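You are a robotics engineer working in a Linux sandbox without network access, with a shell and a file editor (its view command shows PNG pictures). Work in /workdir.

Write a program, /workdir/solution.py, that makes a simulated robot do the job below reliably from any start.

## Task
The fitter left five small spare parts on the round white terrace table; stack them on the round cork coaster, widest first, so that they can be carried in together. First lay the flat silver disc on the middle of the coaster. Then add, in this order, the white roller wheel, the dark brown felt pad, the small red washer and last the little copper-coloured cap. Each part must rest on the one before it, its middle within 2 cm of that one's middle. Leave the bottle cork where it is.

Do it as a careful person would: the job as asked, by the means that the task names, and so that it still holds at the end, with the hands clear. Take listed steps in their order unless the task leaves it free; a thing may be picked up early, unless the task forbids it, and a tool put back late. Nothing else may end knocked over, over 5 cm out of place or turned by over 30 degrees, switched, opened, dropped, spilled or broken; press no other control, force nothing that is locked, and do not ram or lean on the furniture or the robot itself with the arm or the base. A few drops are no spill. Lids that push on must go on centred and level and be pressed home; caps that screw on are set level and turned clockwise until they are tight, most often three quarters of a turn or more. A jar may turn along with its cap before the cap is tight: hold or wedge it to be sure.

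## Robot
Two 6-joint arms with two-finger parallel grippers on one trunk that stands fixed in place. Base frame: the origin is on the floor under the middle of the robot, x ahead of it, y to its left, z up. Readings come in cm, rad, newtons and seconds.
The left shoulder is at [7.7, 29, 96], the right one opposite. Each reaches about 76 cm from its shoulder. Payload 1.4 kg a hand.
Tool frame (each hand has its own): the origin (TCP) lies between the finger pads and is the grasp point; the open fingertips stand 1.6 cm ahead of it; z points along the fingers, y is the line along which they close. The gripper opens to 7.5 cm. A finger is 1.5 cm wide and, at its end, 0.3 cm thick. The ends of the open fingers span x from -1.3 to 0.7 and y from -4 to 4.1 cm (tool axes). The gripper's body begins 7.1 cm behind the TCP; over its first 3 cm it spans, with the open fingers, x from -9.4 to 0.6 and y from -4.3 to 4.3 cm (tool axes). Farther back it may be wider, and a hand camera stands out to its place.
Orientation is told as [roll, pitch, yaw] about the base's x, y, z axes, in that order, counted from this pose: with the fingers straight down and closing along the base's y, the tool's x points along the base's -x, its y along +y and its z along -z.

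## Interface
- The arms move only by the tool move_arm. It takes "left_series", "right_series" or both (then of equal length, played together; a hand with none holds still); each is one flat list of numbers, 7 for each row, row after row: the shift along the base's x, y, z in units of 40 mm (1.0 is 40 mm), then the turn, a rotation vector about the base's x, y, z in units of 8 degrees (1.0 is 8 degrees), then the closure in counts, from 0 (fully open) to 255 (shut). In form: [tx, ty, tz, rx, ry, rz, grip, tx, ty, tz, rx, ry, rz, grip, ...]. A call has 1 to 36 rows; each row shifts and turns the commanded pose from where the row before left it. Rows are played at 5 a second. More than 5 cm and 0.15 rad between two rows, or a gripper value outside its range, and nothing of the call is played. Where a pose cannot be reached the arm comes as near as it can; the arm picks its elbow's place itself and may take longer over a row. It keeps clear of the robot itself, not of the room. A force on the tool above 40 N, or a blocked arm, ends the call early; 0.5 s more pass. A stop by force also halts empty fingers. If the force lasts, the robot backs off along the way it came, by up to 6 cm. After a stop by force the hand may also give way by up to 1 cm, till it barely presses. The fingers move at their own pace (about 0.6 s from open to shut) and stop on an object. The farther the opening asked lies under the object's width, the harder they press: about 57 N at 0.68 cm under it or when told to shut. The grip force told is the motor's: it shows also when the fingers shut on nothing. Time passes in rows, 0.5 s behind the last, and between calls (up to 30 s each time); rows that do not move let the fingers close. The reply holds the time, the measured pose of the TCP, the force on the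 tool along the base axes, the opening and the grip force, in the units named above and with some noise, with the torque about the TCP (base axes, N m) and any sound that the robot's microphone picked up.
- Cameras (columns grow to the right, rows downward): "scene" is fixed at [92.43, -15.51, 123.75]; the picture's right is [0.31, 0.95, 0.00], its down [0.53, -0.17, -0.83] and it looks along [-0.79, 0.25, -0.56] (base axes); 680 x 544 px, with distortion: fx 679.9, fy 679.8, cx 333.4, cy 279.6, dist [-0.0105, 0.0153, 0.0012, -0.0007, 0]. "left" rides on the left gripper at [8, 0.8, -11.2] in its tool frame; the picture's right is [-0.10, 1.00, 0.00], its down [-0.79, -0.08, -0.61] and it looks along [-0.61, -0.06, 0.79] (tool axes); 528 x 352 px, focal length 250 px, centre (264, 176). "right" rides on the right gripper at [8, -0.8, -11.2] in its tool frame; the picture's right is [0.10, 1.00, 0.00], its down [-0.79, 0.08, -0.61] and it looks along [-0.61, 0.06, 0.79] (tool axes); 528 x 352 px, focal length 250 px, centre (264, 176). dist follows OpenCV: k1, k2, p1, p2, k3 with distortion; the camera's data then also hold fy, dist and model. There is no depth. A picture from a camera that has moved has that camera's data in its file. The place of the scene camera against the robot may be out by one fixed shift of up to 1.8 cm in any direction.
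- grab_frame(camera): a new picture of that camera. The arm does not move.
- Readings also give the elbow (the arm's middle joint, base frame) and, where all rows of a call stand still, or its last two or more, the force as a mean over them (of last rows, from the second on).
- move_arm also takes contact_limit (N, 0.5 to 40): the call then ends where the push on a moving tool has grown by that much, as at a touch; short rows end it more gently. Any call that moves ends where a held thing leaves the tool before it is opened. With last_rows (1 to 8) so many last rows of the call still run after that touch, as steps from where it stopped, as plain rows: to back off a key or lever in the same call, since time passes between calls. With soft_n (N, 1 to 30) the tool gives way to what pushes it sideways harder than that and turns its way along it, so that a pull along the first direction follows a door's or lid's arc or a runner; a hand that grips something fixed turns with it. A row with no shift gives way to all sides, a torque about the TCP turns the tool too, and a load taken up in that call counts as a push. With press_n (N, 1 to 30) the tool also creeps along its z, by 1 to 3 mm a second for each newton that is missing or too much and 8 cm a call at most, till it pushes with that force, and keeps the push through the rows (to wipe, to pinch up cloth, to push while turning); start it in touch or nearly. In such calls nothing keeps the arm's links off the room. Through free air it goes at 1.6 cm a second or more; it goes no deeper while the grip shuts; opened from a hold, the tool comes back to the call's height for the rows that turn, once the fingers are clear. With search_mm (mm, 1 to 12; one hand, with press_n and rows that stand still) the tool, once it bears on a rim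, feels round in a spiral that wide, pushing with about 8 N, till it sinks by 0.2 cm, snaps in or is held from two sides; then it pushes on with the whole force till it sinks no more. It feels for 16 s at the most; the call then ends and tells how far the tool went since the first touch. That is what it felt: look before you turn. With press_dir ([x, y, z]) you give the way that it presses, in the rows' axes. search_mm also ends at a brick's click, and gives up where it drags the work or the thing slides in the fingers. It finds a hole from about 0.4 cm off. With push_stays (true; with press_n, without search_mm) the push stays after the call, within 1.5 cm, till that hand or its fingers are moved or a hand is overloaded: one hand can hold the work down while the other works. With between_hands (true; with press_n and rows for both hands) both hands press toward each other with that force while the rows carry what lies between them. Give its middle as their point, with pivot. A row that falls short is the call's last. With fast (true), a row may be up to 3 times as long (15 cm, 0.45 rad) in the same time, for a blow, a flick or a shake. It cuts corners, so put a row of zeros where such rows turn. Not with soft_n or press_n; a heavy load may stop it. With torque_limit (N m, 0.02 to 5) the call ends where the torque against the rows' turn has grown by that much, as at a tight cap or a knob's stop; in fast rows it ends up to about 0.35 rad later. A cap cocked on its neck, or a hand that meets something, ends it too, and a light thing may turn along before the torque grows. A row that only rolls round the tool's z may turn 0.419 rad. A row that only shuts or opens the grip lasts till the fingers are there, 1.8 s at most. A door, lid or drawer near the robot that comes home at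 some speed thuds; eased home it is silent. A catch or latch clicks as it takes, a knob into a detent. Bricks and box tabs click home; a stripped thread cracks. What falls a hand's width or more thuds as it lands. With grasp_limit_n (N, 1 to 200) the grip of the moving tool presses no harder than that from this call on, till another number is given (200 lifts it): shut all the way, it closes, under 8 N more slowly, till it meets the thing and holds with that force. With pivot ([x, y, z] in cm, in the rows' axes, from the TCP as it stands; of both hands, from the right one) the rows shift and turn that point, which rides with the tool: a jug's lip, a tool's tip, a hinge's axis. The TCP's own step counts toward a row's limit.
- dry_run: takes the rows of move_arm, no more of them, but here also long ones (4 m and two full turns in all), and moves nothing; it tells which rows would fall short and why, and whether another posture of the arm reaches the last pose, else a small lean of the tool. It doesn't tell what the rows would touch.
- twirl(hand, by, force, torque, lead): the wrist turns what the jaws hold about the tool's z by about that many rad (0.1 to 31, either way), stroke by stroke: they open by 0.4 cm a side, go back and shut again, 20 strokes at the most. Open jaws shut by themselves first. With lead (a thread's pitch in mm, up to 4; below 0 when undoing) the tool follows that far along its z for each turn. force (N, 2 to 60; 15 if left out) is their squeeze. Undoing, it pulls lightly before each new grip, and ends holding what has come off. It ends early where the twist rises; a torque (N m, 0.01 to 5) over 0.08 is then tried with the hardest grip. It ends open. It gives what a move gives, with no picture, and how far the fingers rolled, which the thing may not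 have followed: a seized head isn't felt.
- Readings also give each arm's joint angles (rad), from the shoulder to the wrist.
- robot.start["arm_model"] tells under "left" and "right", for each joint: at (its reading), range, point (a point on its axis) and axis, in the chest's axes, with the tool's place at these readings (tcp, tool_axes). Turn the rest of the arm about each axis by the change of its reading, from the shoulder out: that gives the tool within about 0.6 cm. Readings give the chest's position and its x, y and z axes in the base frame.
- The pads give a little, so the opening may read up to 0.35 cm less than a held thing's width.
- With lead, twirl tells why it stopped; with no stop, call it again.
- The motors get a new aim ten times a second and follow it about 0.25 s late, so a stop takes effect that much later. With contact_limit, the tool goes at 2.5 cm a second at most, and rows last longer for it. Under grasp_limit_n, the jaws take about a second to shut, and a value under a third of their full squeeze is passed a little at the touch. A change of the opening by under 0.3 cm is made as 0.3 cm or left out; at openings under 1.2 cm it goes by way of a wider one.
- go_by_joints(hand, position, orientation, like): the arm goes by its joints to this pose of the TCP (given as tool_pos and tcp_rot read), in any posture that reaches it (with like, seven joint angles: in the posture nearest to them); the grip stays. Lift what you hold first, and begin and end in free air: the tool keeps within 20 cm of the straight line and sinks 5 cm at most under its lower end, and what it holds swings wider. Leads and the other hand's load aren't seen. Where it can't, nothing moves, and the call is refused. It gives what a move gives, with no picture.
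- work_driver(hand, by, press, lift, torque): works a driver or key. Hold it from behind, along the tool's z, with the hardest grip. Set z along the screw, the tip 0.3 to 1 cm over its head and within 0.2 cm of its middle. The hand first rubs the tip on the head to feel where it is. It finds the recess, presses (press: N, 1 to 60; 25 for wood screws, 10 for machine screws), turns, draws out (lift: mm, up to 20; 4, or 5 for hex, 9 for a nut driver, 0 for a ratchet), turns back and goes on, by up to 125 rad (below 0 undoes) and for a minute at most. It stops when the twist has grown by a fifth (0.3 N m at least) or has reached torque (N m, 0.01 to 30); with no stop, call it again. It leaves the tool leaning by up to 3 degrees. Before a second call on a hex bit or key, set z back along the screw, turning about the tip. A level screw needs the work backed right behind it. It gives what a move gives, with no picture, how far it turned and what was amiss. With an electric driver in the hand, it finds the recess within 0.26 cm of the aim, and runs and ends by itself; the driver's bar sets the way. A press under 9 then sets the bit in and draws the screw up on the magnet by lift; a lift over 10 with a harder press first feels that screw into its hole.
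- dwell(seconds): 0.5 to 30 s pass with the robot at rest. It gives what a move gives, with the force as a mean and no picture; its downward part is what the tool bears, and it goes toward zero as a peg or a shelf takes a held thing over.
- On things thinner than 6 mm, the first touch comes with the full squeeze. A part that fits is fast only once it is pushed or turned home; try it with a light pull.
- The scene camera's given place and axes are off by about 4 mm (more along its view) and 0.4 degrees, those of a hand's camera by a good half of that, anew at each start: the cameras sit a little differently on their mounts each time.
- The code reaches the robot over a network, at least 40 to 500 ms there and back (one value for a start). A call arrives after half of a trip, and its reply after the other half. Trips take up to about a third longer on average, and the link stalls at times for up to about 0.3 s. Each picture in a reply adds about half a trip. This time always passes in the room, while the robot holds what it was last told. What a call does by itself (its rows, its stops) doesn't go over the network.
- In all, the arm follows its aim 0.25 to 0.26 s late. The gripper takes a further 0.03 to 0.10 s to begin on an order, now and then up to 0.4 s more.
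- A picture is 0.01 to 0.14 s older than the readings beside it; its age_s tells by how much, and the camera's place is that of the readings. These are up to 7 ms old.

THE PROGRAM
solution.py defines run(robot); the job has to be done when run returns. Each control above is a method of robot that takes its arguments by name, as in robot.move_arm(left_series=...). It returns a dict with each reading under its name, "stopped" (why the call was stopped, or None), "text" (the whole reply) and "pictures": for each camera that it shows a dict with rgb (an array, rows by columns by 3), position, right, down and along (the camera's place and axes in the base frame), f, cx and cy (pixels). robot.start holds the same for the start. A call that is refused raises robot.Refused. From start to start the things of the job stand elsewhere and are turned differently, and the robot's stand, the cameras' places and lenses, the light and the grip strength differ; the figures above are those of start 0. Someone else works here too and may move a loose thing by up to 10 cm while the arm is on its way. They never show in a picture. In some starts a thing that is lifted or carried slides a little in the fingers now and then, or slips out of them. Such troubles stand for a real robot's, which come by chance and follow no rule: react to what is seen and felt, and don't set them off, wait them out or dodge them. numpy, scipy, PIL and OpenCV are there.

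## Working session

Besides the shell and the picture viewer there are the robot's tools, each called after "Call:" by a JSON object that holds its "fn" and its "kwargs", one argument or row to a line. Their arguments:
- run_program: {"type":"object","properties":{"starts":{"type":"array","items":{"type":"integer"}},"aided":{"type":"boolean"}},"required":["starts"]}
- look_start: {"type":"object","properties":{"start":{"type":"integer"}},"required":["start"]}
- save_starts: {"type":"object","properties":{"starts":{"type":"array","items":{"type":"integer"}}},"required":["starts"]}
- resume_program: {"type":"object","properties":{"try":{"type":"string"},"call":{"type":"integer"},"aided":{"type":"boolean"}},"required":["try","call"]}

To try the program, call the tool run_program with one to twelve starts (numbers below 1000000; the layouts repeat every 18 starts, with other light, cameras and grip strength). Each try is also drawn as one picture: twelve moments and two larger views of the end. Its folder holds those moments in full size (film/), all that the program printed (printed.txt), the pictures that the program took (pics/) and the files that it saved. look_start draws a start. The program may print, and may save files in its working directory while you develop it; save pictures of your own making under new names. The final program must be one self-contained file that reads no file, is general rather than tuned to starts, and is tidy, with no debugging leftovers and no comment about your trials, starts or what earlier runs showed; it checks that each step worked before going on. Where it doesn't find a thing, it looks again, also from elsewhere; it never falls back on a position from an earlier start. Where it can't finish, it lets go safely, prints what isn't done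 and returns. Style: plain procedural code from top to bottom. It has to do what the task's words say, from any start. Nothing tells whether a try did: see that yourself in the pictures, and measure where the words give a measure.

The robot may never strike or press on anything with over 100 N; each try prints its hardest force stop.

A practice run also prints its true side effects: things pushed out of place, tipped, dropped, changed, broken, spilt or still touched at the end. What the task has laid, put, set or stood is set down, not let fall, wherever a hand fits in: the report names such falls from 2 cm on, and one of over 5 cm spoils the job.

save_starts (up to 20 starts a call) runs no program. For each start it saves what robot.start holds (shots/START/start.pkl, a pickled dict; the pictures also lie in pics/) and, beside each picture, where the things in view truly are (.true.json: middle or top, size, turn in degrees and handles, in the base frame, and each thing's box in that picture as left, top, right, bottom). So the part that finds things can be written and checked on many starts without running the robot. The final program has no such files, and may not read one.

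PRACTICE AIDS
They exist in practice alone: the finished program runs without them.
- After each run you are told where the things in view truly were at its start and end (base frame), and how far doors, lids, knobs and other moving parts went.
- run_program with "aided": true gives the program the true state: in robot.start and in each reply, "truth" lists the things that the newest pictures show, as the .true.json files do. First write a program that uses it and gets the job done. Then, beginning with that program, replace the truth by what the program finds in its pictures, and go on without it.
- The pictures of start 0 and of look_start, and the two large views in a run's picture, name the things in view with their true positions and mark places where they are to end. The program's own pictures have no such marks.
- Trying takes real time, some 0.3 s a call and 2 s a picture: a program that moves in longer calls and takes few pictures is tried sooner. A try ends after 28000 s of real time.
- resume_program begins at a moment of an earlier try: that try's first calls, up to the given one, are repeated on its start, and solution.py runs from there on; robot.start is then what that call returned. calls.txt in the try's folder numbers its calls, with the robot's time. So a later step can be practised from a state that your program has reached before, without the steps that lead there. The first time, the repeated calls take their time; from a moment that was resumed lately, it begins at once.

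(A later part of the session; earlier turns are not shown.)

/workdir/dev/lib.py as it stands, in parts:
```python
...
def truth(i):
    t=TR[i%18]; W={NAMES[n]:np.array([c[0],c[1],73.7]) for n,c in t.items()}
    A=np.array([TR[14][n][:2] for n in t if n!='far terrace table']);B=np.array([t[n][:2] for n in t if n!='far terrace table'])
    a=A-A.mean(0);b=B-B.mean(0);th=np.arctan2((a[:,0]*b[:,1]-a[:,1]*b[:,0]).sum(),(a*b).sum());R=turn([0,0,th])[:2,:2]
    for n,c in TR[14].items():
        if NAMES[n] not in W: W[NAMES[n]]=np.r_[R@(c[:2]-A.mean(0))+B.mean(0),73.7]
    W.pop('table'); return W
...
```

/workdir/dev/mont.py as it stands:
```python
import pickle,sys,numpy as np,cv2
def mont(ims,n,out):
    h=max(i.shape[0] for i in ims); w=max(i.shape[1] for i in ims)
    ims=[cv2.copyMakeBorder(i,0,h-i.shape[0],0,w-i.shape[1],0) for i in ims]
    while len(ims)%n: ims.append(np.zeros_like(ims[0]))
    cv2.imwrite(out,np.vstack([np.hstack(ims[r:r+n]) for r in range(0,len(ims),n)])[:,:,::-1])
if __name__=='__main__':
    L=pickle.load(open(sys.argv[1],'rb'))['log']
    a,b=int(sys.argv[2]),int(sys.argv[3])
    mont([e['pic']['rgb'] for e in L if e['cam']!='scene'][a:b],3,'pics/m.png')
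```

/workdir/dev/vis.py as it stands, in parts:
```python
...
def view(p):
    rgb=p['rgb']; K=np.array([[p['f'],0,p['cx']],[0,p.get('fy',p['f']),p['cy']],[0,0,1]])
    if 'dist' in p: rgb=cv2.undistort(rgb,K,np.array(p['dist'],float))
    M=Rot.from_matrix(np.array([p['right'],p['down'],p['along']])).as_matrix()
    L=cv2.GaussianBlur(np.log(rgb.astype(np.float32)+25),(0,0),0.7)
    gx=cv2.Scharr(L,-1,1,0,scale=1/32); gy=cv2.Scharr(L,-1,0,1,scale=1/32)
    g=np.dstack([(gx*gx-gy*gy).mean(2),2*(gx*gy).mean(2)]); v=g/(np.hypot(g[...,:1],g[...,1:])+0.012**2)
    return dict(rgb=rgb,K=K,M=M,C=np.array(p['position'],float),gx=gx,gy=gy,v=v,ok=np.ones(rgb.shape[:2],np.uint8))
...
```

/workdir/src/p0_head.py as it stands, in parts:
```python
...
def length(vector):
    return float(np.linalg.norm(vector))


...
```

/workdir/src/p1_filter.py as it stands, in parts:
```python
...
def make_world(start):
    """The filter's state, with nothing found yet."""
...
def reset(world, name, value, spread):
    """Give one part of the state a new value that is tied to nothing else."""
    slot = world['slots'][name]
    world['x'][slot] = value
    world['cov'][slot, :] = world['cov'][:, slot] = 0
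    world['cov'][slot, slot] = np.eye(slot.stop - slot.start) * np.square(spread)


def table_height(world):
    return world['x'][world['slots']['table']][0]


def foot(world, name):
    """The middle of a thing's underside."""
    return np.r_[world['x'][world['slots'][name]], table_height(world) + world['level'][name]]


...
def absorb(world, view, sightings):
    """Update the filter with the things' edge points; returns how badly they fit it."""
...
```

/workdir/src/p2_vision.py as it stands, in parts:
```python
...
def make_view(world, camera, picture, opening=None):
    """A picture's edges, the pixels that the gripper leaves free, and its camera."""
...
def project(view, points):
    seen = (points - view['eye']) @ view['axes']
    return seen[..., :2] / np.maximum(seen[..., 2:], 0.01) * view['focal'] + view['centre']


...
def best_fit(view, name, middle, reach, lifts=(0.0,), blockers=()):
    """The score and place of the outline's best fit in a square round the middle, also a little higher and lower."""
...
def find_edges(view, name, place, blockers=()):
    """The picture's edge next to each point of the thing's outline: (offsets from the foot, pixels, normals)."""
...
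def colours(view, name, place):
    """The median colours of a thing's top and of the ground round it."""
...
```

View /workdir/pics/m.png

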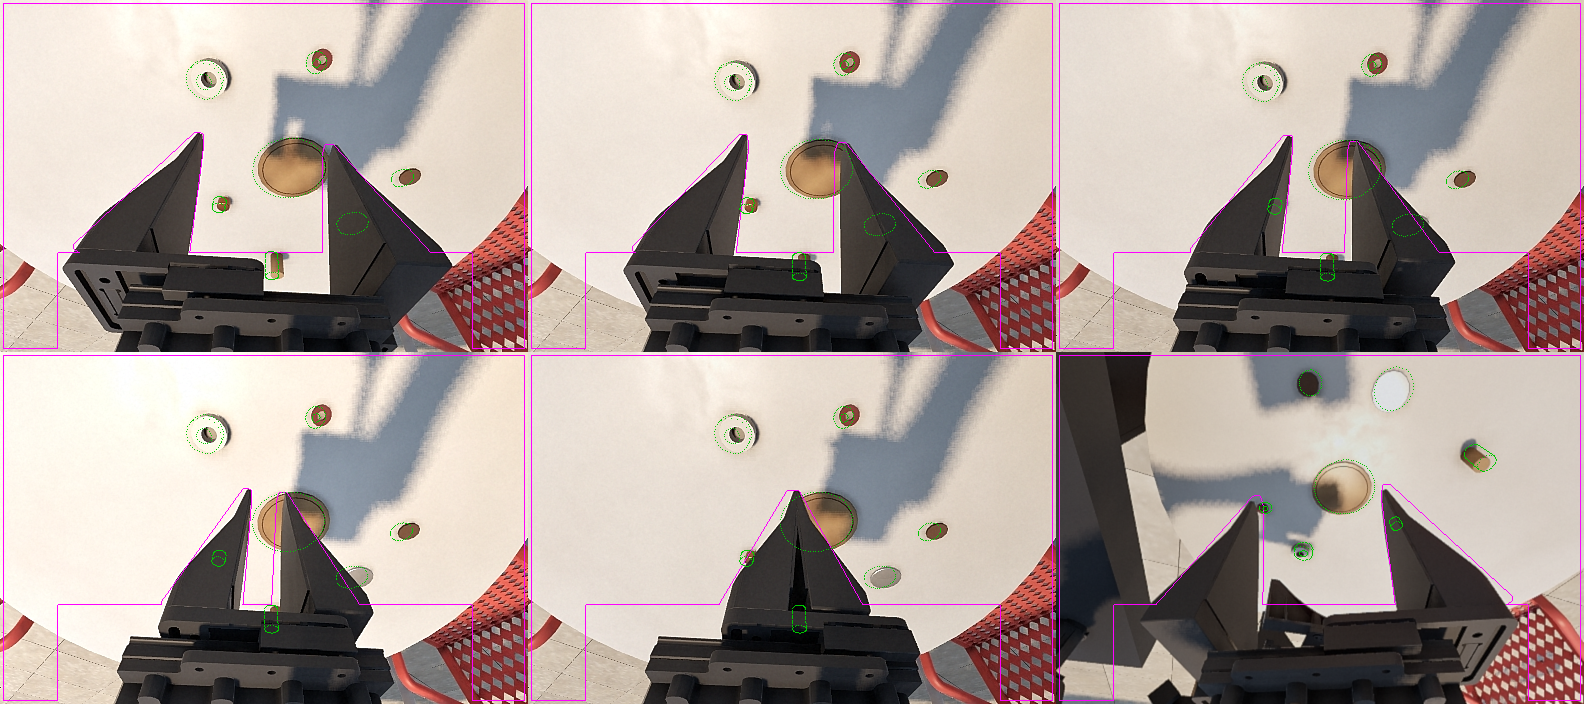

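```bash
cd /workdir; cat > dev/a8.py <<'EOF'
from lib import *
import time
from multiprocessing import Pool
def wide(view,name,z):
    out=[]
    for x in np.arange(18,76,6.):
        for y in np.arange(-45,46,6.):
            m=np.array([x,y,z]); u=project(view,m)
            if -40<u[0]<view['rgb'].shape[1]+40 and -40<u[1]<view['rgb'].shape[0]+40: out.append(best_fit(view,name,m,3.0))
    return sorted(out,key=lambda o:-o[0])
def one(i):
    cv2.setNumThreads(1)
    s=pickle.load(open(f'shots/{i}/start.pkl','rb')); w=make_world(s); T=truth(i); v=make_view(w,'scene',s['pictures']['scene'])
    t=time.time()
    sc,p=best_fit(v,'coaster',np.r_[T['coaster'][:2],74],4,np.arange(-4,4.1,.5)); 
    w['level']['coaster']=0; reset(w,'coaster',p[:2],10); absorb(w,v,{'coaster':find_edges(v,'coaster',p)})
    off=foot(w,'coaster')-T['coaster']; rows=[]; pl={}
    for n in SHAPES:
        sc,p=best_fit(v,n,T[n]+off,1.0); pl[n]=p
        c=[o for o in wide(v,n,table_height(w)) if length(o[1]-p)>1.2]
        fp=[]
        for o in c[:4]:
            near=min(T,key=lambda k:length(project(v,T[k]+off+UP*SHAPES[k][1]/2)-project(v,o[1])))
            fp.append((o[0],near if length(T[near]+off-o[1])<SHAPES[near][0]+3 else '-',colours(v,n,o[1]),o[1]))
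        rows.append((n,sc,colours(v,n,p),fp,p-T[n]-off))
    print(i,off,'%.0fs'%(time.time()-t),' '.join('%s %.2f/%.2f(%s)'%(r[0],r[1],r[3][0][0],r[3][0][1]) for r in rows),flush=True)
    return rows
with Pool(2) as p: R=p.map(one,range(58),1)
pickle.dump(R,open('dev/scenedet.pkl','wb'))
EOF
export OMP_NUM_THREADS=1 OPENBLAS_NUM_THREADS=1; time python3 dev/a8.py
```

```text
1 [-0.98 -1.   -0.38] 4s coaster 0.99/0.45(-) cork 0.92/0.49(-) roller 0.70/0.54(pad) pad 0.98/0.77(washer) cap 0.88/0.69(cork) washer 0.86/0.78(roller) disc 0.88/0.71(roller)
0 [ 0.28  0.32 -0.55] 6s coaster 0.98/0.42(-) cork 0.93/0.54(cap) roller 0.80/0.47(washer) pad 0.98/0.77(cap) cap 0.92/0.66(roller) washer 0.81/0.59(cork) disc 0.96/0.57(roller)
2 [ 0.25 -1.5  -0.12] 5s coaster 0.96/0.40(-) cork 0.90/0.47(-) roller 0.58/0.47(pad) pad 0.98/0.75(washer) cap 0.85/0.69(washer) washer 0.84/0.70(roller) disc 0.88/0.58(roller)
3 [ 0.12  0.5  -0.2 ] 5s coaster 0.98/0.43(-) cork 0.91/0.54(disc) roller 0.77/0.53(cap) pad 0.97/0.83(washer) cap 0.83/0.75(washer) washer 0.92/0.64(roller) disc 0.89/0.70(roller)
4 [-0.11 -0.29 -0.92] 6s coaster 0.98/0.35(-) cork 0.00/0.44(cap) roller 0.80/0.47(pad) pad 0.98/0.89(cap) cap 0.90/0.75(washer) washer 0.86/0.68(roller) disc 0.90/0.71(roller)
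5 [-1.22 -0.63 -0.83] 5s coaster 0.98/0.51(coaster) cork 0.88/0.54(-) roller 0.67/0.59(pad) pad 0.98/0.84(cap) cap 0.85/0.68(roller) washer 0.85/0.80(roller) disc 0.96/0.67(-)
6 [-1.08  0.93 -1.29] 6s coaster 0.98/0.33(-) cork 0.92/0.47(cap) roller 0.88/0.49(pad) pad 0.97/0.85(cap) cap 0.93/0.77(washer) washer 0.85/0.60(cap) disc 0.95/0.73(roller)
7 [-0.11 -0.3  -1.02] 6s coaster 0.98/0.43(-) cork 0.94/0.54(cap) roller 0.65/0.44(pad) pad 0.98/0.82(cap) cap 0.91/0.70(washer) washer 0.82/0.60(cork) disc 0.94/0.52(roller)
8 [-0.77  0.56 -0.41] 7s coaster 0.98/0.40(-) cork 0.94/0.55(-) roller 0.78/0.46(disc) pad 0.98/0.79(cap) cap 0.88/0.64(washer) washer 0.83/0.60(pad) disc 0.97/0.57(roller)
9 [-0.02  0.62 -0.71] 5s coaster 0.97/0.49(-) cork 0.88/0.66(washer) roller 0.89/0.64(washer) pad 0.98/0.90(washer) cap 0.95/0.89(washer) washer 0.96/0.64(cork) disc 0.95/0.59(roller)
10 [-0.96 -1.34 -0.95] 6s coaster 0.98/0.46(coaster) cork 0.89/0.43(cork) roller 0.50/0.66(washer) pad 0.98/0.91(washer) cap 0.89/0.73(washer) washer 0.92/0.64(roller) disc 0.81/0.50(-)
11 [-0.23 -0.59 -0.66] 6s coaster 0.99/0.48(-) cork 0.93/0.47(-) roller 0.73/0.57(-) pad 0.98/0.85(cap) cap 0.89/0.66(washer) washer 0.84/0.69(roller) disc 0.95/0.66(-)
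13 [-0.35 -0.4  -0.27] 5s coaster 0.98/0.51(-) cork 0.02/0.54(-) roller 0.81/0.52(cap) pad 0.98/0.86(cap) cap 0.86/0.74(roller) washer 0.80/0.63(cap) disc 0.91/0.64(roller)
12 [-0.35 -0.15 -0.89] 6s coaster 0.98/0.48(-) cork 0.94/0.56(-) roller 0.87/0.48(pad) pad 0.98/0.84(cap) cap 0.94/0.81(washer) washer 0.91/0.66(cap) disc 0.97/0.73(roller)
15 [-0.17 -0.81  0.04] 5s coaster 0.99/0.40(-) cork 0.92/0.47(-) roller 0.61/0.49(pad) pad 0.98/0.83(washer) cap 0.86/0.71(cork) washer 0.85/0.77(roller) disc 0.91/0.59(roller)
14 [-0.15 -0.25 -0.35] 6s coaster 0.97/0.48(-) cork 0.94/0.64(roller) roller 0.86/0.55(washer) pad 0.92/0.91(washer) cap 0.93/0.86(washer) washer 0.93/0.64(cap) disc 0.96/0.64(roller)
16 [-1.35  0.62 -0.67] 5s coaster 0.98/0.41(-) cork 0.89/0.43(-) roller 0.69/0.50(pad) pad 0.98/0.81(cap) cap 0.87/0.66(roller) washer 0.70/0.70(roller) disc 0.97/0.54(-)
17 [-0.98  0.48 -0.86] 7s coaster 0.98/0.50(-) cork 0.92/0.49(-) roller 0.77/0.48(disc) pad 0.98/0.76(cap) cap 0.94/0.65(washer) washer 0.85/0.59(pad) disc 0.94/0.54(roller)
18 [ 0.01 -0.01 -0.44] 5s coaster 0.98/0.53(-) cork 0.43/0.55(-) roller 0.71/0.53(washer) pad 0.98/0.87(washer) cap 0.90/0.77(washer) washer 0.94/0.71(cap) disc 0.89/0.64(roller)
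19 [-1.1  -0.27 -0.4 ] 5s coaster 0.98/0.39(-) cork 0.94/0.58(-) roller 0.80/0.53(coaster) pad 0.98/0.83(cap) cap 0.89/0.64(roller) washer 0.83/0.65(roller) disc 0.93/0.80(roller)
20 [ 0.57 -0.33 -0.03] 6s coaster 0.98/0.53(-) cork 0.92/0.48(-) roller 0.77/0.47(cork) pad 0.98/0.82(cap) cap 0.90/0.74(washer) washer 0.86/0.61(cork) disc 0.97/0.58(roller)
21 [-1.3   0.65 -1.09] 5s coaster 0.98/0.47(-) cork 0.93/0.58(cap) roller 0.90/0.56(cap) pad 0.99/0.87(washer) cap 0.95/0.85(washer) washer 0.90/0.69(cap) disc 0.95/0.83(roller)
22 [ 0.59  0.46 -0.5 ] 6s coaster 0.99/0.41(-) cork 0.91/0.52(-) roller 0.91/0.55(pad) pad 0.98/0.87(cap) cap 0.87/0.81(washer) washer 0.94/0.66(cap) disc 0.95/0.76(roller)
23 [-0.9   0.17  0.33] 5s coaster 0.98/0.41(-) cork 0.92/0.50(-) roller 0.58/0.47(pad) pad 0.98/0.85(washer) cap 0.83/0.71(washer) washer 0.86/0.74(roller) disc 0.96/0.60(-)
25 [-0.87  0.4  -0.45] 5s coaster 0.98/0.46(-) cork 0.88/0.55(cap) roller 0.83/0.55(pad) pad 0.98/0.89(cap) cap 0.90/0.76(roller) washer 0.92/0.70(roller) disc 0.96/0.68(roller)
24 [-0.67  0.83  0.2 ] 6s coaster 0.99/0.44(-) cork 0.94/0.42(cap) roller 0.82/0.58(washer) pad 0.99/0.88(washer) cap 0.91/0.75(washer) washer 0.95/0.60(cork) disc 0.93/0.71(roller)
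26 [ 0.02 -0.86  0.11] 5s coaster 0.99/0.51(-) cork 0.91/0.52(-) roller 0.66/0.56(washer) pad 0.99/0.89(washer) cap 0.88/0.74(washer) washer 0.94/0.76(roller) disc 0.89/0.61(roller)
27 [-0.54  0.62 -0.71] 6s coaster 0.92/0.42(-) cork 0.21/0.52(-) roller 0.78/0.46(-) pad 0.97/0.87(washer) cap 0.86/0.76(washer) washer 0.94/0.65(cap) disc 0.93/0.53(roller)
28 [-0.06  1.04 -0.35] 6s coaster 0.98/0.45(-) cork 0.51/0.45(cap) roller 0.76/0.45(disc) pad 0.98/0.79(cork) cap 0.90/0.71(washer) washer 0.89/0.60(cap) disc 0.96/0.53(roller)
29 [-1.74  0.06 -0.71] 6s coaster 0.98/0.61(-) cork 0.92/0.54(-) roller 0.78/0.52(cap) pad 0.98/0.85(washer) cap 0.89/0.64(washer) washer 0.86/0.71(roller) disc 0.95/0.67(roller)
30 [-0.47 -0.07 -0.5 ] 6s coaster 0.98/0.45(-) cork 0.93/0.51(-) roller 0.65/0.44(disc) pad 0.98/0.71(washer) cap 0.86/0.64(washer) washer 0.84/0.73(roller) disc 0.87/0.57(roller)
31 [-0.43 -0.51 -0.9 ] 5s coaster 0.99/0.37(-) cork 0.87/0.57(washer) roller 0.75/0.53(pad) pad 0.98/0.84(cap) cap 0.86/0.76(washer) washer 0.80/0.68(cap) disc 0.96/0.57(roller)
32 [ 0.31 -0.66 -0.54] 5s coaster 0.98/0.54(-) cork 0.93/0.65(-) roller 0.83/0.60(pad) pad 0.98/0.88(cap) cap 0.87/0.75(roller) washer 0.85/0.68(cap) disc 0.96/0.72(roller)
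33 [-0.06 -0.14 -0.13] 6s coaster 0.98/0.38(-) cork 0.00/0.53(-) roller 0.73/0.42(pad) pad 0.97/0.76(cap) cap 0.86/0.62(washer) washer 0.80/0.67(roller) disc 0.96/0.63(-)
34 [-1.05  0.32 -0.8 ] 4s coaster 0.98/0.47(-) cork 0.91/0.62(cap) roller 0.85/0.54(cork) pad 0.94/0.87(cap) cap 0.86/0.74(washer) washer 0.92/0.65(cap) disc 0.96/0.70(roller)
35 [-1.36  0.14 -0.81] 6s coaster 0.98/0.49(-) cork 0.67/0.73(-) roller 0.83/0.49(cork) pad 0.98/0.83(cap) cap 0.85/0.78(washer) washer 0.95/0.63(cap) disc 0.95/0.64(roller)
36 [-0.52 -1.37 -0.63] 5s coaster 0.98/0.42(-) cork 0.89/0.42(-) roller 0.53/0.46(disc) pad 0.98/0.74(washer) cap 0.84/0.63(washer) washer 0.86/0.77(roller) disc 0.86/0.52(roller)
37 [-1.03  0.16  0.54] 5s coaster 0.98/0.45(-) cork 0.91/0.41(-) roller 0.69/0.49(disc) pad 0.98/0.84(washer) cap 0.87/0.63(washer) washer 0.87/0.76(roller) disc 0.97/0.58(roller)
38 [-0.67 -1.01 -0.91] 6s coaster 0.98/0.47(-) cork 0.00/0.40(-) roller 0.70/0.45(disc) pad 0.98/0.82(cap) cap 0.89/0.63(washer) washer 0.80/0.56(roller) disc 0.94/0.65(-)
39 [-0.73  0.23 -0.65] 6s coaster 0.98/0.41(-) cork 0.94/0.54(-) roller 0.92/0.48(pad) pad 0.98/0.84(cap) cap 0.91/0.77(washer) washer 0.88/0.62(cork) disc 0.93/0.79(roller)
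40 [-0.7  -0.98 -0.69] 5s coaster 0.96/0.45(-) cork 0.88/0.43(-) roller 0.64/0.60(washer) pad 0.98/0.88(washer) cap 0.84/0.75(washer) washer 0.93/0.76(roller) disc 0.95/0.59(-)
41 [-0.44  1.35 -0.81] 7s coaster 0.98/0.41(-) cork 0.92/0.48(cap) roller 0.85/0.50(cap) pad 0.98/0.88(cap) cap 0.91/0.76(washer) washer 0.80/0.61(cork) disc 0.94/0.76(roller)
42 [-0.99 -0.56 -0.7 ] 6s coaster 0.98/0.50(-) cork 0.91/0.41(cap) roller 0.73/0.45(pad) pad 0.98/0.81(cap) cap 0.90/0.70(roller) washer 0.89/0.57(cap) disc 0.97/0.55(roller)
43 [ 0.03  0.1  -0.08] 6s coaster 0.98/0.43(-) cork 0.35/0.54(-) roller 0.84/0.60(pad) pad 0.98/0.85(cap) cap 0.87/0.80(washer) washer 0.88/0.62(roller) disc 0.87/0.76(roller)
44 [-0.11 -0.54 -1.56] 5s coaster 0.98/0.44(coaster) cork 0.51/0.53(cap) roller 0.87/0.52(cap) pad 0.98/0.91(cap) cap 0.92/0.77(washer) washer 0.96/0.65(cap) disc 0.93/0.77(roller)
46 [-0.03 -0.81 -0.67] 4s coaster 0.98/0.41(-) cork 0.92/0.52(-) roller 0.78/0.59(pad) pad 0.98/0.81(washer) cap 0.88/0.68(roller) washer 0.84/0.70(roller) disc 0.89/0.70(roller)
45 [-0.48  0.95 -0.63] 6s coaster 0.98/0.37(-) cork 0.03/0.40(-) roller 0.74/0.46(pad) pad 0.97/0.84(cap) cap 0.88/0.72(washer) washer 0.84/0.64(roller) disc 0.90/0.65(roller)
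48 [-0.84 -0.66 -0.51] 5s coaster 0.98/0.47(-) cork 0.90/0.46(-) roller 0.68/0.55(cap) pad 0.98/0.84(cap) cap 0.85/0.71(cork) washer 0.86/0.77(roller) disc 0.87/0.61(roller)
47 [-1.41  0.26 -0.79] 5s coaster 0.98/0.45(-) cork 0.17/0.53(-) roller 0.83/0.57(cap) pad 0.98/0.91(cap) cap 0.85/0.78(washer) washer 0.88/0.64(roller) disc 0.93/0.74(roller)
49 [-0.42  0.53 -0.94] 5s coaster 0.98/0.42(coaster) cork 0.94/0.60(cap) roller 0.90/0.54(cap) pad 0.98/0.89(cap) cap 0.92/0.74(roller) washer 0.80/0.65(cap) disc 0.92/0.80(roller)
50 [-0.83  0.26 -0.08] 6s coaster 0.98/0.40(-) cork 0.86/0.42(-) roller 0.58/0.44(washer) pad 0.98/0.87(washer) cap 0.86/0.65(washer) washer 0.94/0.71(roller) disc 0.94/0.61(roller)
51 [-0.72  0.14 -0.35] 5s coaster 0.98/0.39(-) cork 0.90/0.54(-) roller 0.78/0.58(cap) pad 0.98/0.88(cap) cap 0.89/0.81(washer) washer 0.85/0.71(roller) disc 0.86/0.76(roller)
52 [ 0.73  0.94 -1.55] 4s coaster 0.98/0.44(-) cork 0.88/0.54(cap) roller 0.89/0.47(pad) pad 0.98/0.78(cap) cap 0.91/0.76(washer) washer 0.94/0.68(cap) disc 0.96/0.68(roller)
54 [ 0.51  0.52 -1.65] 5s coaster 0.98/0.46(-) cork 0.43/0.74(cap) roller 0.85/0.61(cap) pad 0.99/0.89(cap) cap 0.90/0.86(washer) washer 0.84/0.67(cap) disc 0.85/0.73(roller)
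53 [ 0.82 -0.75 -0.55] 5s coaster 0.98/0.41(-) cork 0.89/0.54(disc) roller 0.70/0.49(pad) pad 0.97/0.77(washer) cap 0.80/0.78(washer) washer 0.81/0.69(roller) disc 0.88/0.60(roller)
55 [-0.65  0.41 -0.3 ] 4s coaster 0.98/0.35(-) cork 0.92/0.42(-) roller 0.64/0.45(pad) pad 0.98/0.83(cap) cap 0.84/0.64(washer) washer 0.86/0.65(roller) disc 0.95/0.56(roller)
56 [-1.82  0.43 -0.76] 6s coaster 0.98/0.38(-) cork 0.92/0.45(washer) roller 0.80/0.44(cap) pad 0.98/0.83(cap) cap 0.91/0.70(roller) washer 0.93/0.59(cork) disc 0.94/0.66(roller)
57 [-0.25  0.65 -0.83] 5s coaster 0.99/0.53(-) cork 0.00/0.58(-) roller 0.77/0.52(washer) pad 0.97/0.93(washer) cap 0.86/0.86(washer) washer 0.96/0.61(cap) disc 0.94/0.63(roller)
real	2m40.777s
user	4m59.993s
sys	0m11.573s
```

```bash
cd /workdir; cat > dev/a9.py <<'EOF'
from lib import *
R=pickle.load(open('dev/scenedet.pkl','rb'))
def feat(c):
    d=np.log(c[0]+8.)-np.log(c[1]+8.); return [d[0]-d[1],d[1]-d[2],d.mean(),np.log(c[1][0]+8.)-np.log(c[1][2]+8.),c[1].mean()]
for k,n in enumerate(SHAPES):
    F=np.array([feat(r[k][2]) for r in R if r[k][1]>.55 or n=='roller'])
    print(n,len(F)); print(np.percentile(F,[0,5,50,95,100],axis=0).T)
    print('  pos err',np.mean([r[k][4] for r in R if r[k][1]>.6],0),np.std([r[k][4] for r in R if r[k][1]>.6],0))
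for k,n in enumerate(SHAPES):
    for i,r in enumerate(R):
        for f in r[k][3]:
            if f[1]=='-' and f[0]>.55: print(n,i,'%.2f'%f[0],np.array(feat(f[2])),f[3])
EOF
python3 dev/a9.py
```

```text
coaster 58
[[  0.17   0.17   0.2    0.23   0.27]
 [  0.22   0.23   0.27   0.3    0.32]
 [ -0.51  -0.49  -0.45  -0.4   -0.22]
 [ -0.04  -0.     0.07   0.15   0.18]
 [186.67 198.01 225.17 252.25 254.67]]
  pos err [0.   0.01 0.  ] [0.02 0.02 0.  ]
cork 45
[[ -0.01   0.07   0.14   0.16   0.17]
 [  0.     0.15   0.21   0.23   0.24]
 [ -0.34  -0.31  -0.25  -0.09   0.06]
 [ -0.03   0.01   0.09   0.31   0.52]
 [154.5  174.87 210.33 239.7  254.  ]]
  pos err [0.07 0.05 0.  ] [0.11 0.08 0.  ]
roller 58
[[ -0.04  -0.03  -0.01   0.     0.  ]
 [ -0.01  -0.     0.     0.01   0.03]
 [ -0.02   0.01   0.05   0.06   0.09]
 [ -0.18  -0.02   0.07   0.15   0.19]
 [153.   183.8  217.83 248.73 255.  ]]
  pos err [-0.02 -0.1   0.  ] [0.09 0.07 0.  ]
pad 58
[[  0.21   0.25   0.28   0.32   0.37]
 [  0.03   0.14   0.18   0.22   0.23]
 [ -1.27  -0.93  -0.84  -0.78  -0.59]
 [ -0.23   0.01   0.09   0.17   0.21]
 [156.17 187.55 218.33 249.93 255.  ]]
  pos err [-0.06  0.05  0.  ] [0.08 0.08 0.  ]
cap 58
[[  0.18   0.33   0.37   0.45   0.46]
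 [  0.2    0.21   0.27   0.35   0.36]
 [ -1.23  -1.12  -0.82  -0.35  -0.15]
 [ -0.04   0.     0.08   0.15   0.19]
 [179.5  191.82 219.5  245.13 254.67]]
  pos err [ 0.08 -0.03  0.  ] [0.09 0.09 0.  ]
washer 58
[[  0.4    0.43   0.55   0.74   0.82]
 [ -0.17  -0.07  -0.01   0.07   0.12]
 [ -1.41  -1.14  -1.01  -0.84  -0.79]
 [ -0.34  -0.27   0.02   0.15   0.19]
 [ 90.17 127.67 202.25 244.69 251.67]]
  pos err [-0.08 -0.06  0.  ] [0.18 0.15 0.  ]
disc 58
[[ -0.13  -0.13  -0.08  -0.02  -0.01]
 [ -0.18  -0.17  -0.13  -0.02  -0.01]
 [ -0.64  -0.55  -0.31   0.04   0.1 ]
 [ -0.04  -0.     0.08   0.15   0.18]
 [178.33 198.22 224.5  251.45 255.  ]]
  pos err [0.02 0.07 0.  ] [0.12 0.07 0.  ]
coaster 29 0.61 [  0.04   0.04   0.17   0.06 153.83] [ 16.85 -47.37  72.99]
cork 8 0.55 [ -0.91  -0.18  -2.63   1.09 132.67] [38.12 41.17 73.29]
cork 9 0.60 [ -0.15  -0.18  -0.55   0.07 211.67] [ 35.24 -17.81  72.99]
cork 12 0.56 [  0.19   0.04  -0.11   0.69 111.17] [27.53 48.23 72.81]
cork 18 0.55 [  0.02  -0.03  -1.44   0.04 174.33] [15.24  0.35 73.26]
cork 19 0.58 [  0.84   0.17  -0.95  -0.19 175.67] [ 29.04 -22.79  73.3 ]
cork 32 0.65 [-0.22 -0.23 -0.62  0.12 70.  ] [20.88 -9.69 73.16]
cork 32 0.65 [-0.21 -0.26 -0.64  0.11 70.67] [20.9  -9.69 73.16]
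cork 35 0.73 [  0.77   0.05  -0.75   0.23 216.  ] [38.92 38.66 72.89]
cork 35 0.68 [  0.77   0.06  -0.76   0.23 216.5 ] [38.93 38.64 72.89]
cork 54 0.60 [ -0.02  -0.     0.03   0.2  168.67] [47.29 43.17 72.05]
cork 54 0.60 [  0.8    0.03  -0.76   0.17 172.17] [44.87 42.66 72.05]
cork 57 0.58 [ -0.1   -0.13  -0.43   0.11 211.  ] [29.26 23.71 72.87]
roller 11 0.57 [ -0.01  -0.01  -0.     0.   198.33] [ 17.94 -45.99  73.04]
pad 11 0.75 [  0.06   0.09   0.21  -0.16 165.33] [ 15.99 -46.91  73.04]
pad 12 0.65 [ -0.02   0.06  -0.2    0.56 138.33] [50.95 44.2  72.81]
pad 12 0.64 [ -0.06   0.06  -0.19   0.6  137.33] [51.   44.22 72.81]
pad 14 0.68 [-0.18 -0.1  -0.74 -0.11 36.  ] [15.68 23.76 73.35]
pad 17 0.66 [  0.05  -0.    -0.08   0.66 132.83] [37.18 41.01 72.84]
pad 17 0.65 [  0.01   0.02  -0.1    0.59 109.67] [36.05 44.89 72.84]
pad 21 0.63 [-0.02 -0.01 -0.23 -0.02 63.5 ] [18.58 34.77 72.61]
pad 22 0.58 [ 0.02 -0.    0.14  0.09 55.17] [27.   45.53 73.2 ]
pad 27 0.60 [-0.14 -0.1  -0.08  0.01 28.5 ] [ 17.   -42.86  72.99]
pad 30 0.60 [-0.02  0.01  0.08 -0.37 25.17] [ 24.   -34.07  73.2 ]
pad 38 0.56 [ -0.09  -0.15  -0.55   0.21 203.67] [21.26 12.49 72.79]
pad 38 0.56 [ -0.09  -0.14  -0.55   0.21 202.17] [21.18 12.45 72.79]
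pad 39 0.58 [ -0.14  -0.04  -0.08   0.83 139.  ] [43.98 46.82 73.05]
pad 53 0.72 [ 0.    0.06  0.45  0.11 75.33] [31.88 32.29 73.15]
cap 22 0.59 [ -0.27  -0.07  -0.26   0.83 142.  ] [36.8 46.8 73.2]
cap 30 0.61 [  0.02  -0.12  -1.64   0.08 194.5 ] [ 35.31 -38.6   73.2 ]
cap 48 0.57 [ -0.04  -0.05  -0.24   0.08 193.17] [26.3  23.88 73.19]
cap 57 0.63 [ 0.01  0.1   0.09 -0.16 18.5 ] [ 28.31 -29.38  72.87]
washer 9 0.64 [ 0.   -0.03  0.12  0.17 63.  ] [ 16.55 -20.06  72.99]
washer 12 0.63 [ -0.11  -0.01  -0.07   0.76 128.17] [41.12 40.31 72.81]
washer 12 0.55 [ -0.06   0.01  -0.23   0.75 119.83] [38.46 39.66 72.81]
washer 14 0.57 [ 0.01 -0.02  0.06  0.11 71.83] [ 18.61 -21.48  73.35]
washer 17 0.58 [  0.19   0.21  -0.28   0.   254.  ] [56.57 16.71 72.84]
washer 20 0.56 [ -0.09  -0.02  -0.09   0.72 154.33] [58.22 42.86 73.67]
washer 21 0.60 [-0.02  0.04 -0.07 -0.19 59.  ] [18.56  9.62 72.61]
washer 21 0.59 [ -0.16  -0.03  -0.03   0.79 143.83] [32.2  45.06 72.61]
washer 22 0.58 [  0.14  -0.02  -0.37   0.79 144.17] [48.74 44.86 73.2 ]
washer 22 0.58 [ 0.    0.   -0.15 -0.4  66.83] [ 16.21 -27.13  73.2 ]
washer 25 0.60 [ -0.14  -0.03  -0.02   0.77 136.33] [54.86 43.59 73.25]
washer 31 0.66 [  0.09   0.09   0.22  -0.15 116.  ] [16.22  7.68 72.8 ]
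washer 37 0.60 [  0.16   0.23  -0.31   0.1  242.17] [48.49 -6.26 74.24]
washer 39 0.59 [ -0.1    0.01  -0.1    0.81 139.17] [36.51 43.58 73.05]
washer 46 0.56 [-0.18 -0.1  -0.86 -0.08 37.  ] [ 27.   -44.32  73.03]
washer 48 0.71 [ -0.04  -0.04  -0.2    0.1  196.67] [25.01 23.85 73.19]
washer 48 0.70 [ -0.04  -0.04  -0.2    0.09 197.33] [25.01 23.88 73.19]
washer 53 0.64 [ 0.02  0.18  0.42 -0.16 21.67] [ 20.37 -46.68  73.15]
washer 53 0.61 [-0.01 -0.05 -0.13 -0.23 53.17] [20.09 26.92 73.15]
disc 5 0.67 [ -0.12  -0.13  -0.45   0.09 147.67] [36.25 37.   72.87]
disc 9 0.56 [ -0.01  -0.07  -0.81   0.15 181.17] [21.21 35.91 72.99]
disc 9 0.56 [  0.    -0.04  -0.84   0.15 180.83] [21.25 35.64 72.99]
disc 9 0.55 [ -0.01  -0.06  -0.82   0.15 181.17] [21.19 35.87 72.99]
disc 11 0.66 [  0.     0.07   0.18  -0.09 169.67] [ 16.78 -46.62  73.04]
disc 11 0.63 [ -0.01   0.06   0.17  -0.08 167.67] [62.25 46.54 73.04]
disc 12 0.58 [ -0.05   0.    -0.03   0.81 123.33] [49.26 45.89 72.81]
disc 14 0.58 [ -0.    -0.06  -0.8    0.13 207.33] [18.86 33.49 73.35]
disc 14 0.55 [  0.5    0.09  -0.53   0.36 179.5 ] [38.49 39.83 73.35]
disc 22 0.55 [-0.    0.04 -0.11 -0.02 43.83] [25.2  38.14 73.2 ]
disc 23 0.60 [ -0.1   -0.11  -0.31   0.15 190.17] [33.74 45.21 74.03]
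disc 23 0.57 [ -0.04   0.12   0.43   0.11 137.5 ] [ 15.82 -36.25  74.03]
disc 23 0.56 [ -0.09   0.08   0.32   0.21 154.5 ] [ 16.5  -35.36  74.03]
disc 26 0.60 [-0.04 -0.02 -0.53 -0.41 28.  ] [ 40.15 -48.13  73.81]
disc 29 0.59 [  0.02   0.04   0.11   0.08 164.  ] [ 15.46 -45.    72.99]
disc 30 0.57 [-0.01 -0.   -0.09  0.1  95.33] [ 35.57 -30.92  73.2 ]
disc 30 0.55 [-0.03 -0.04  0.08 -0.35 24.33] [ 22.71 -33.92  73.2 ]
disc 33 0.63 [ -0.08  -0.13  -0.47   0.2  195.33] [32.53 30.08 73.57]
disc 33 0.62 [ -0.08  -0.13  -0.47   0.21 193.33] [32.63 30.2  73.57]
disc 38 0.65 [ -0.12  -0.13  -0.37   0.22 185.33] [15.9  27.12 72.79]
disc 40 0.59 [-0.09 -0.02 -0.48 -0.2  32.83] [ 21.07 -46.84  73.01]
disc 40 0.59 [-0.1  -0.05 -0.49 -0.19 32.83] [ 21.   -46.83  73.01]
disc 43 0.57 [ -0.01  -0.07  -0.85   0.05 208.33] [ 16.51 -46.54  73.62]
disc 43 0.56 [  0.01   0.02  -0.03   0.05 206.67] [ 44.24 -45.48  73.62]
disc 53 0.56 [ 0.08  0.3   1.26 -0.19 55.17] [15.88 20.73 73.15]
disc 54 0.57 [ -0.    -0.01  -0.05   0.19 162.  ] [47.38 44.45 72.05]
disc 57 0.59 [ -0.09  -0.08  -0.24   0.09 187.83] [17.21 36.83 72.87]
disc 57 0.55 [ 0.02  0.02 -0.06  0.07 48.  ] [17.7  19.81 72.87]
```

```bash
cd /workdir; ls; ls src dev runs; cat src/p0_head.py; cat src/p1_filter.py
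```

```text
dev
pics
runs
shots
solution.py
src
start0
dev:
a1.py
a2.py
a3.py
a4.py
a5.py
a6.py
a7.py
a8.py
a9.py
base.py
kin.py
lib.py
mont.py
scenedet.pkl
truth.pkl
vis.py

runs:
002_start0
003_start0
003_start10
003_start15
004_start0
004_start7

src:
p0_head.py
p1_filter.py
p2_vision.py
"""Stack five small round parts on the cork coaster, widest first.

The things are upright cylinders of known size, found by their outlines and colours.  One Kalman
filter holds their places together with the errors of the cameras and of the arms' readings, so
that every picture also tells where the fingertips truly are.  Lengths are in cm, angles in rad.
"""
import cv2
import numpy as np
from scipy.spatial.transform import Rotation

# Radius, height and radius of the hole.
SHAPES = {
    'coaster': (4.77, 0.4, 0.0),
    'cork': (1.14, 4.0, 0.0),
    'roller': (1.78, 1.2, 0.77),
    'pad': (1.38, 0.4, 0.0),
    'cap': (0.94, 1.4, 0.0),
    'washer': (0.99, 0.4, 0.4),
    'disc': (2.38, 0.4, 0.0),
}
ORDER = ['disc', 'roller', 'pad', 'washer', 'cap']
HANDS = ('left', 'right')
JOINTS = [0, 1, 3, 4, 5, 6]
UP = np.array([0.0, 0.0, 1.0])
FINGERS_DOWN = np.diag([-1.0, 1.0, -1.0])
# Place and rotation vector of each hand's camera in its tool frame.
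MOUNTS = {'left': ([7.98, 0.70, -11.21], [-0.4962, -0.5475, 1.6016]),
          'right': ([7.98, -0.78, -11.21], [-0.5333, -0.4838, 1.4153])}
# Corners of a finger in the tool frame, with y counted outward from its gripping face.
FINGER = [[0.65, 0, 1.6], [0.65, 0.2, 1.6], [0, 0, 1.6], [-5.5, 0, -5.5], [0.65, 0, -6.2], [0.65, 2.4, -6.2]]


def turn(vector):
    return Rotation.from_rotvec(vector).as_matrix()


def turn_vector(matrix):
    return Rotation.from_matrix(matrix).as_rotvec()


def orientation(angles):
    return Rotation.from_euler('xyz', angles).as_matrix() @ FINGERS_DOWN


def length(vector):
    return float(np.linalg.norm(vector))


# ---------------------------------------------------------------- arm geometry

def make_arm(start, hand):
    model = start['arm_model'][hand]
    chest = np.array(start['chest position'])
    axes = np.array(model['axis'])[JOINTS]
    return {'hand': hand,
            'at': np.array(model['at'])[JOINTS],
            'range': np.array(model['range'])[JOINTS],
            'points': np.array(model['point'])[JOINTS] + chest,
            'axes': axes / np.linalg.norm(axes, axis=1, keepdims=True),
            'tcp': np.array(model['tcp']) + chest,
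            'tool': Rotation.from_matrix(np.array(model['tool_axes']).T).as_matrix(),
            'mount': (np.array(MOUNTS[hand][0]), turn(MOUNTS[hand][1]))}


def forward(arm, joints):
    """The tool's place and axes at these joint angles, and each joint's point and axis."""
    rot, shift, points, axes = np.eye(3), np.zeros(3), [], []
    for point, axis, step in zip(arm['points'], arm['axes'], turn(arm['axes'] * (joints - arm['at'])[:, None])):
        points.append(rot @ point + shift)
        axes.append(rot @ axis)
        shift = shift + rot @ (point - step @ point)
        rot = rot @ step
    return rot @ arm['tcp'] + shift, rot @ arm['tool'], np.array(points), np.array(axes)


def inverse(arm, pos, rot):
    """The joint angles for a tool pose, or None if it is out of reach."""
    joints = arm['at'].copy()
    for _ in range(40):
        now, now_rot, points, axes = forward(arm, joints)
        miss = np.r_[pos - now, turn_vector(rot @ now_rot.T)]
        if np.abs(miss).max() < 1e-4:
            return joints
        step = np.linalg.lstsq(np.vstack([np.cross(axes, now - points).T, axes.T]), miss, rcond=None)[0]
        joints = joints + step * min(1.0, 0.3 / np.abs(step).max())
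        joints[2] = max(joints[2], 0.3)
    return None


# ---------------------------------------------------------------- the filter

def make_world(start):
    """The filter's state, with nothing found yet."""
    arm_spread = np.r_[[0.4] * 3, [0.06] * 3, [0.006] * 6, [0.01] * 3, [0.3] * 3, [0.004] * 2]
    spreads = {'table': [3.0], 'scene': [1.0] * 3 + [0.007] * 3, 'left': arm_spread, 'right': arm_spread,
               'jitter': [0.04] * 3 + [0.002] * 3, **{name: [10.0] * 2 for name in SHAPES}}
    ends = np.cumsum([len(s) for s in spreads.values()])
    slots = {name: slice(end - len(s), end) for (name, s), end in zip(spreads.items(), ends)}
    x = np.zeros(ends[-1])
    x[slots['table']] = 74.0
    return {'x': x, 'cov': np.diag(np.concatenate(list(spreads.values())) ** 2), 'slots': slots,
            'spreads': spreads, 'level': {}, 'arms': {hand: make_arm(start, hand) for hand in HANDS}}


def reset(world, name, value, spread):
    """Give one part of the state a new value that is tied to nothing else."""
    slot = world['slots'][name]
    world['x'][slot] = value
    world['cov'][slot, :] = world['cov'][:, slot] = 0
    world['cov'][slot, slot] = np.eye(slot.stop - slot.start) * np.square(spread)


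def table_height(world):
    return world['x'][world['slots']['table']][0]


def foot(world, name):
    """The middle of a thing's underside."""
    return np.r_[world['x'][world['slots'][name]], table_height(world) + world['level'][name]]


def error_map(world, hand, pos, rot, joints):
    """The matrix that takes the state to the error (shift and turn, tool axes) of a reading.

    The error is made of a fixed part at the tool, an offset in each joint, sag under gravity in
    the three pitch joints, and a shift and lean of the arm's foot.
    """
    _, _, points, axes = forward(world['arms'][hand], joints)
    by_joint = np.vstack([np.cross(axes, pos - points).T, axes.T])
    loads = np.sum(np.cross((pos + points[3]) / 2 - points, -UP) * axes, axis=1) / 40
    leans = np.vstack([np.cross(np.eye(3)[:2], pos - points[0]).T, np.eye(3)[:, :2]])
    in_base = np.hstack([by_joint, (by_joint * loads)[:, 1:4], np.eye(6)[:, :3], leans])
    rows = np.zeros((6, len(world['x'])))
    rows[:, world['slots'][hand]] = np.hstack([np.eye(6), np.kron(np.eye(2), rot.T) @ in_base])
    rows[:, world['slots']['jitter']] = np.eye(6)
    return rows


def corrected(world, pos, rot, rows):
    error = rows @ world['x']
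    return pos + rot @ error[:3], rot @ turn(error[3:])


def aim_view(world, view):
    """Set the view's camera to where the filter now has it."""
    pos, rot = corrected(world, *view['frame'], view['rows'])
    view['pivot'], view['eye'], view['axes'] = pos, pos + rot @ view['mount'][0], rot @ view['mount'][1]


def edge_terms(world, view, name, edges):
    """A thing's edge points as measurements: misses (pixels) and their slopes to the state."""
    offsets, pixels, normals = edges
    points = foot(world, name) + offsets
    seen = (points - view['eye']) @ view['axes']
    flat = normals * view['focal'] / seen[:, 2:]
    slope = np.c_[flat, -np.sum(flat * seen[:, :2], axis=1) / seen[:, 2]] @ view['axes'].T
    rot = view['frame'][1]
    slopes = -np.c_[slope @ rot, np.cross(points - view['pivot'], slope) @ rot] @ view['rows']
    slopes[:, world['slots'][name]] += slope[:, :2]
    slopes[:, world['slots']['table']] += slope[:, 2:]
    return np.sum((pixels - project(view, points)) * normals, axis=1), slopes


def absorb(world, view, sightings):
    """Update the filter with the things' edge points; returns how badly they fit it."""
    before, known = world['x'].copy(), np.linalg.inv(world['cov'])
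    for step in range(6):
        aim_view(world, view)
        info, pull = known.copy(), known @ (before - world['x'])
        cost = (before - world['x']) @ pull
        for name, edges in sightings.items():
            misses, slopes = edge_terms(world, view, name, edges)
            shared = np.c_[0.25 * edges[2], np.full(len(misses), 0.35)]
            stray = misses - shared @ np.linalg.lstsq(shared, misses, rcond=None)[0]
            weights = np.linalg.inv(np.diag(0.4 + 1.5 * stray ** 2) + shared @ shared.T)
            info += slopes.T @ weights @ slopes
            pull += slopes.T @ weights @ misses
            cost += misses @ weights @ misses - np.sum(stray ** 2 / (0.4 + 1.5 * stray ** 2))
        world['x'] = world['x'] + np.linalg.solve(info, pull)
    world['cov'] = np.linalg.inv(info)
    aim_view(world, view)
    return cost
```

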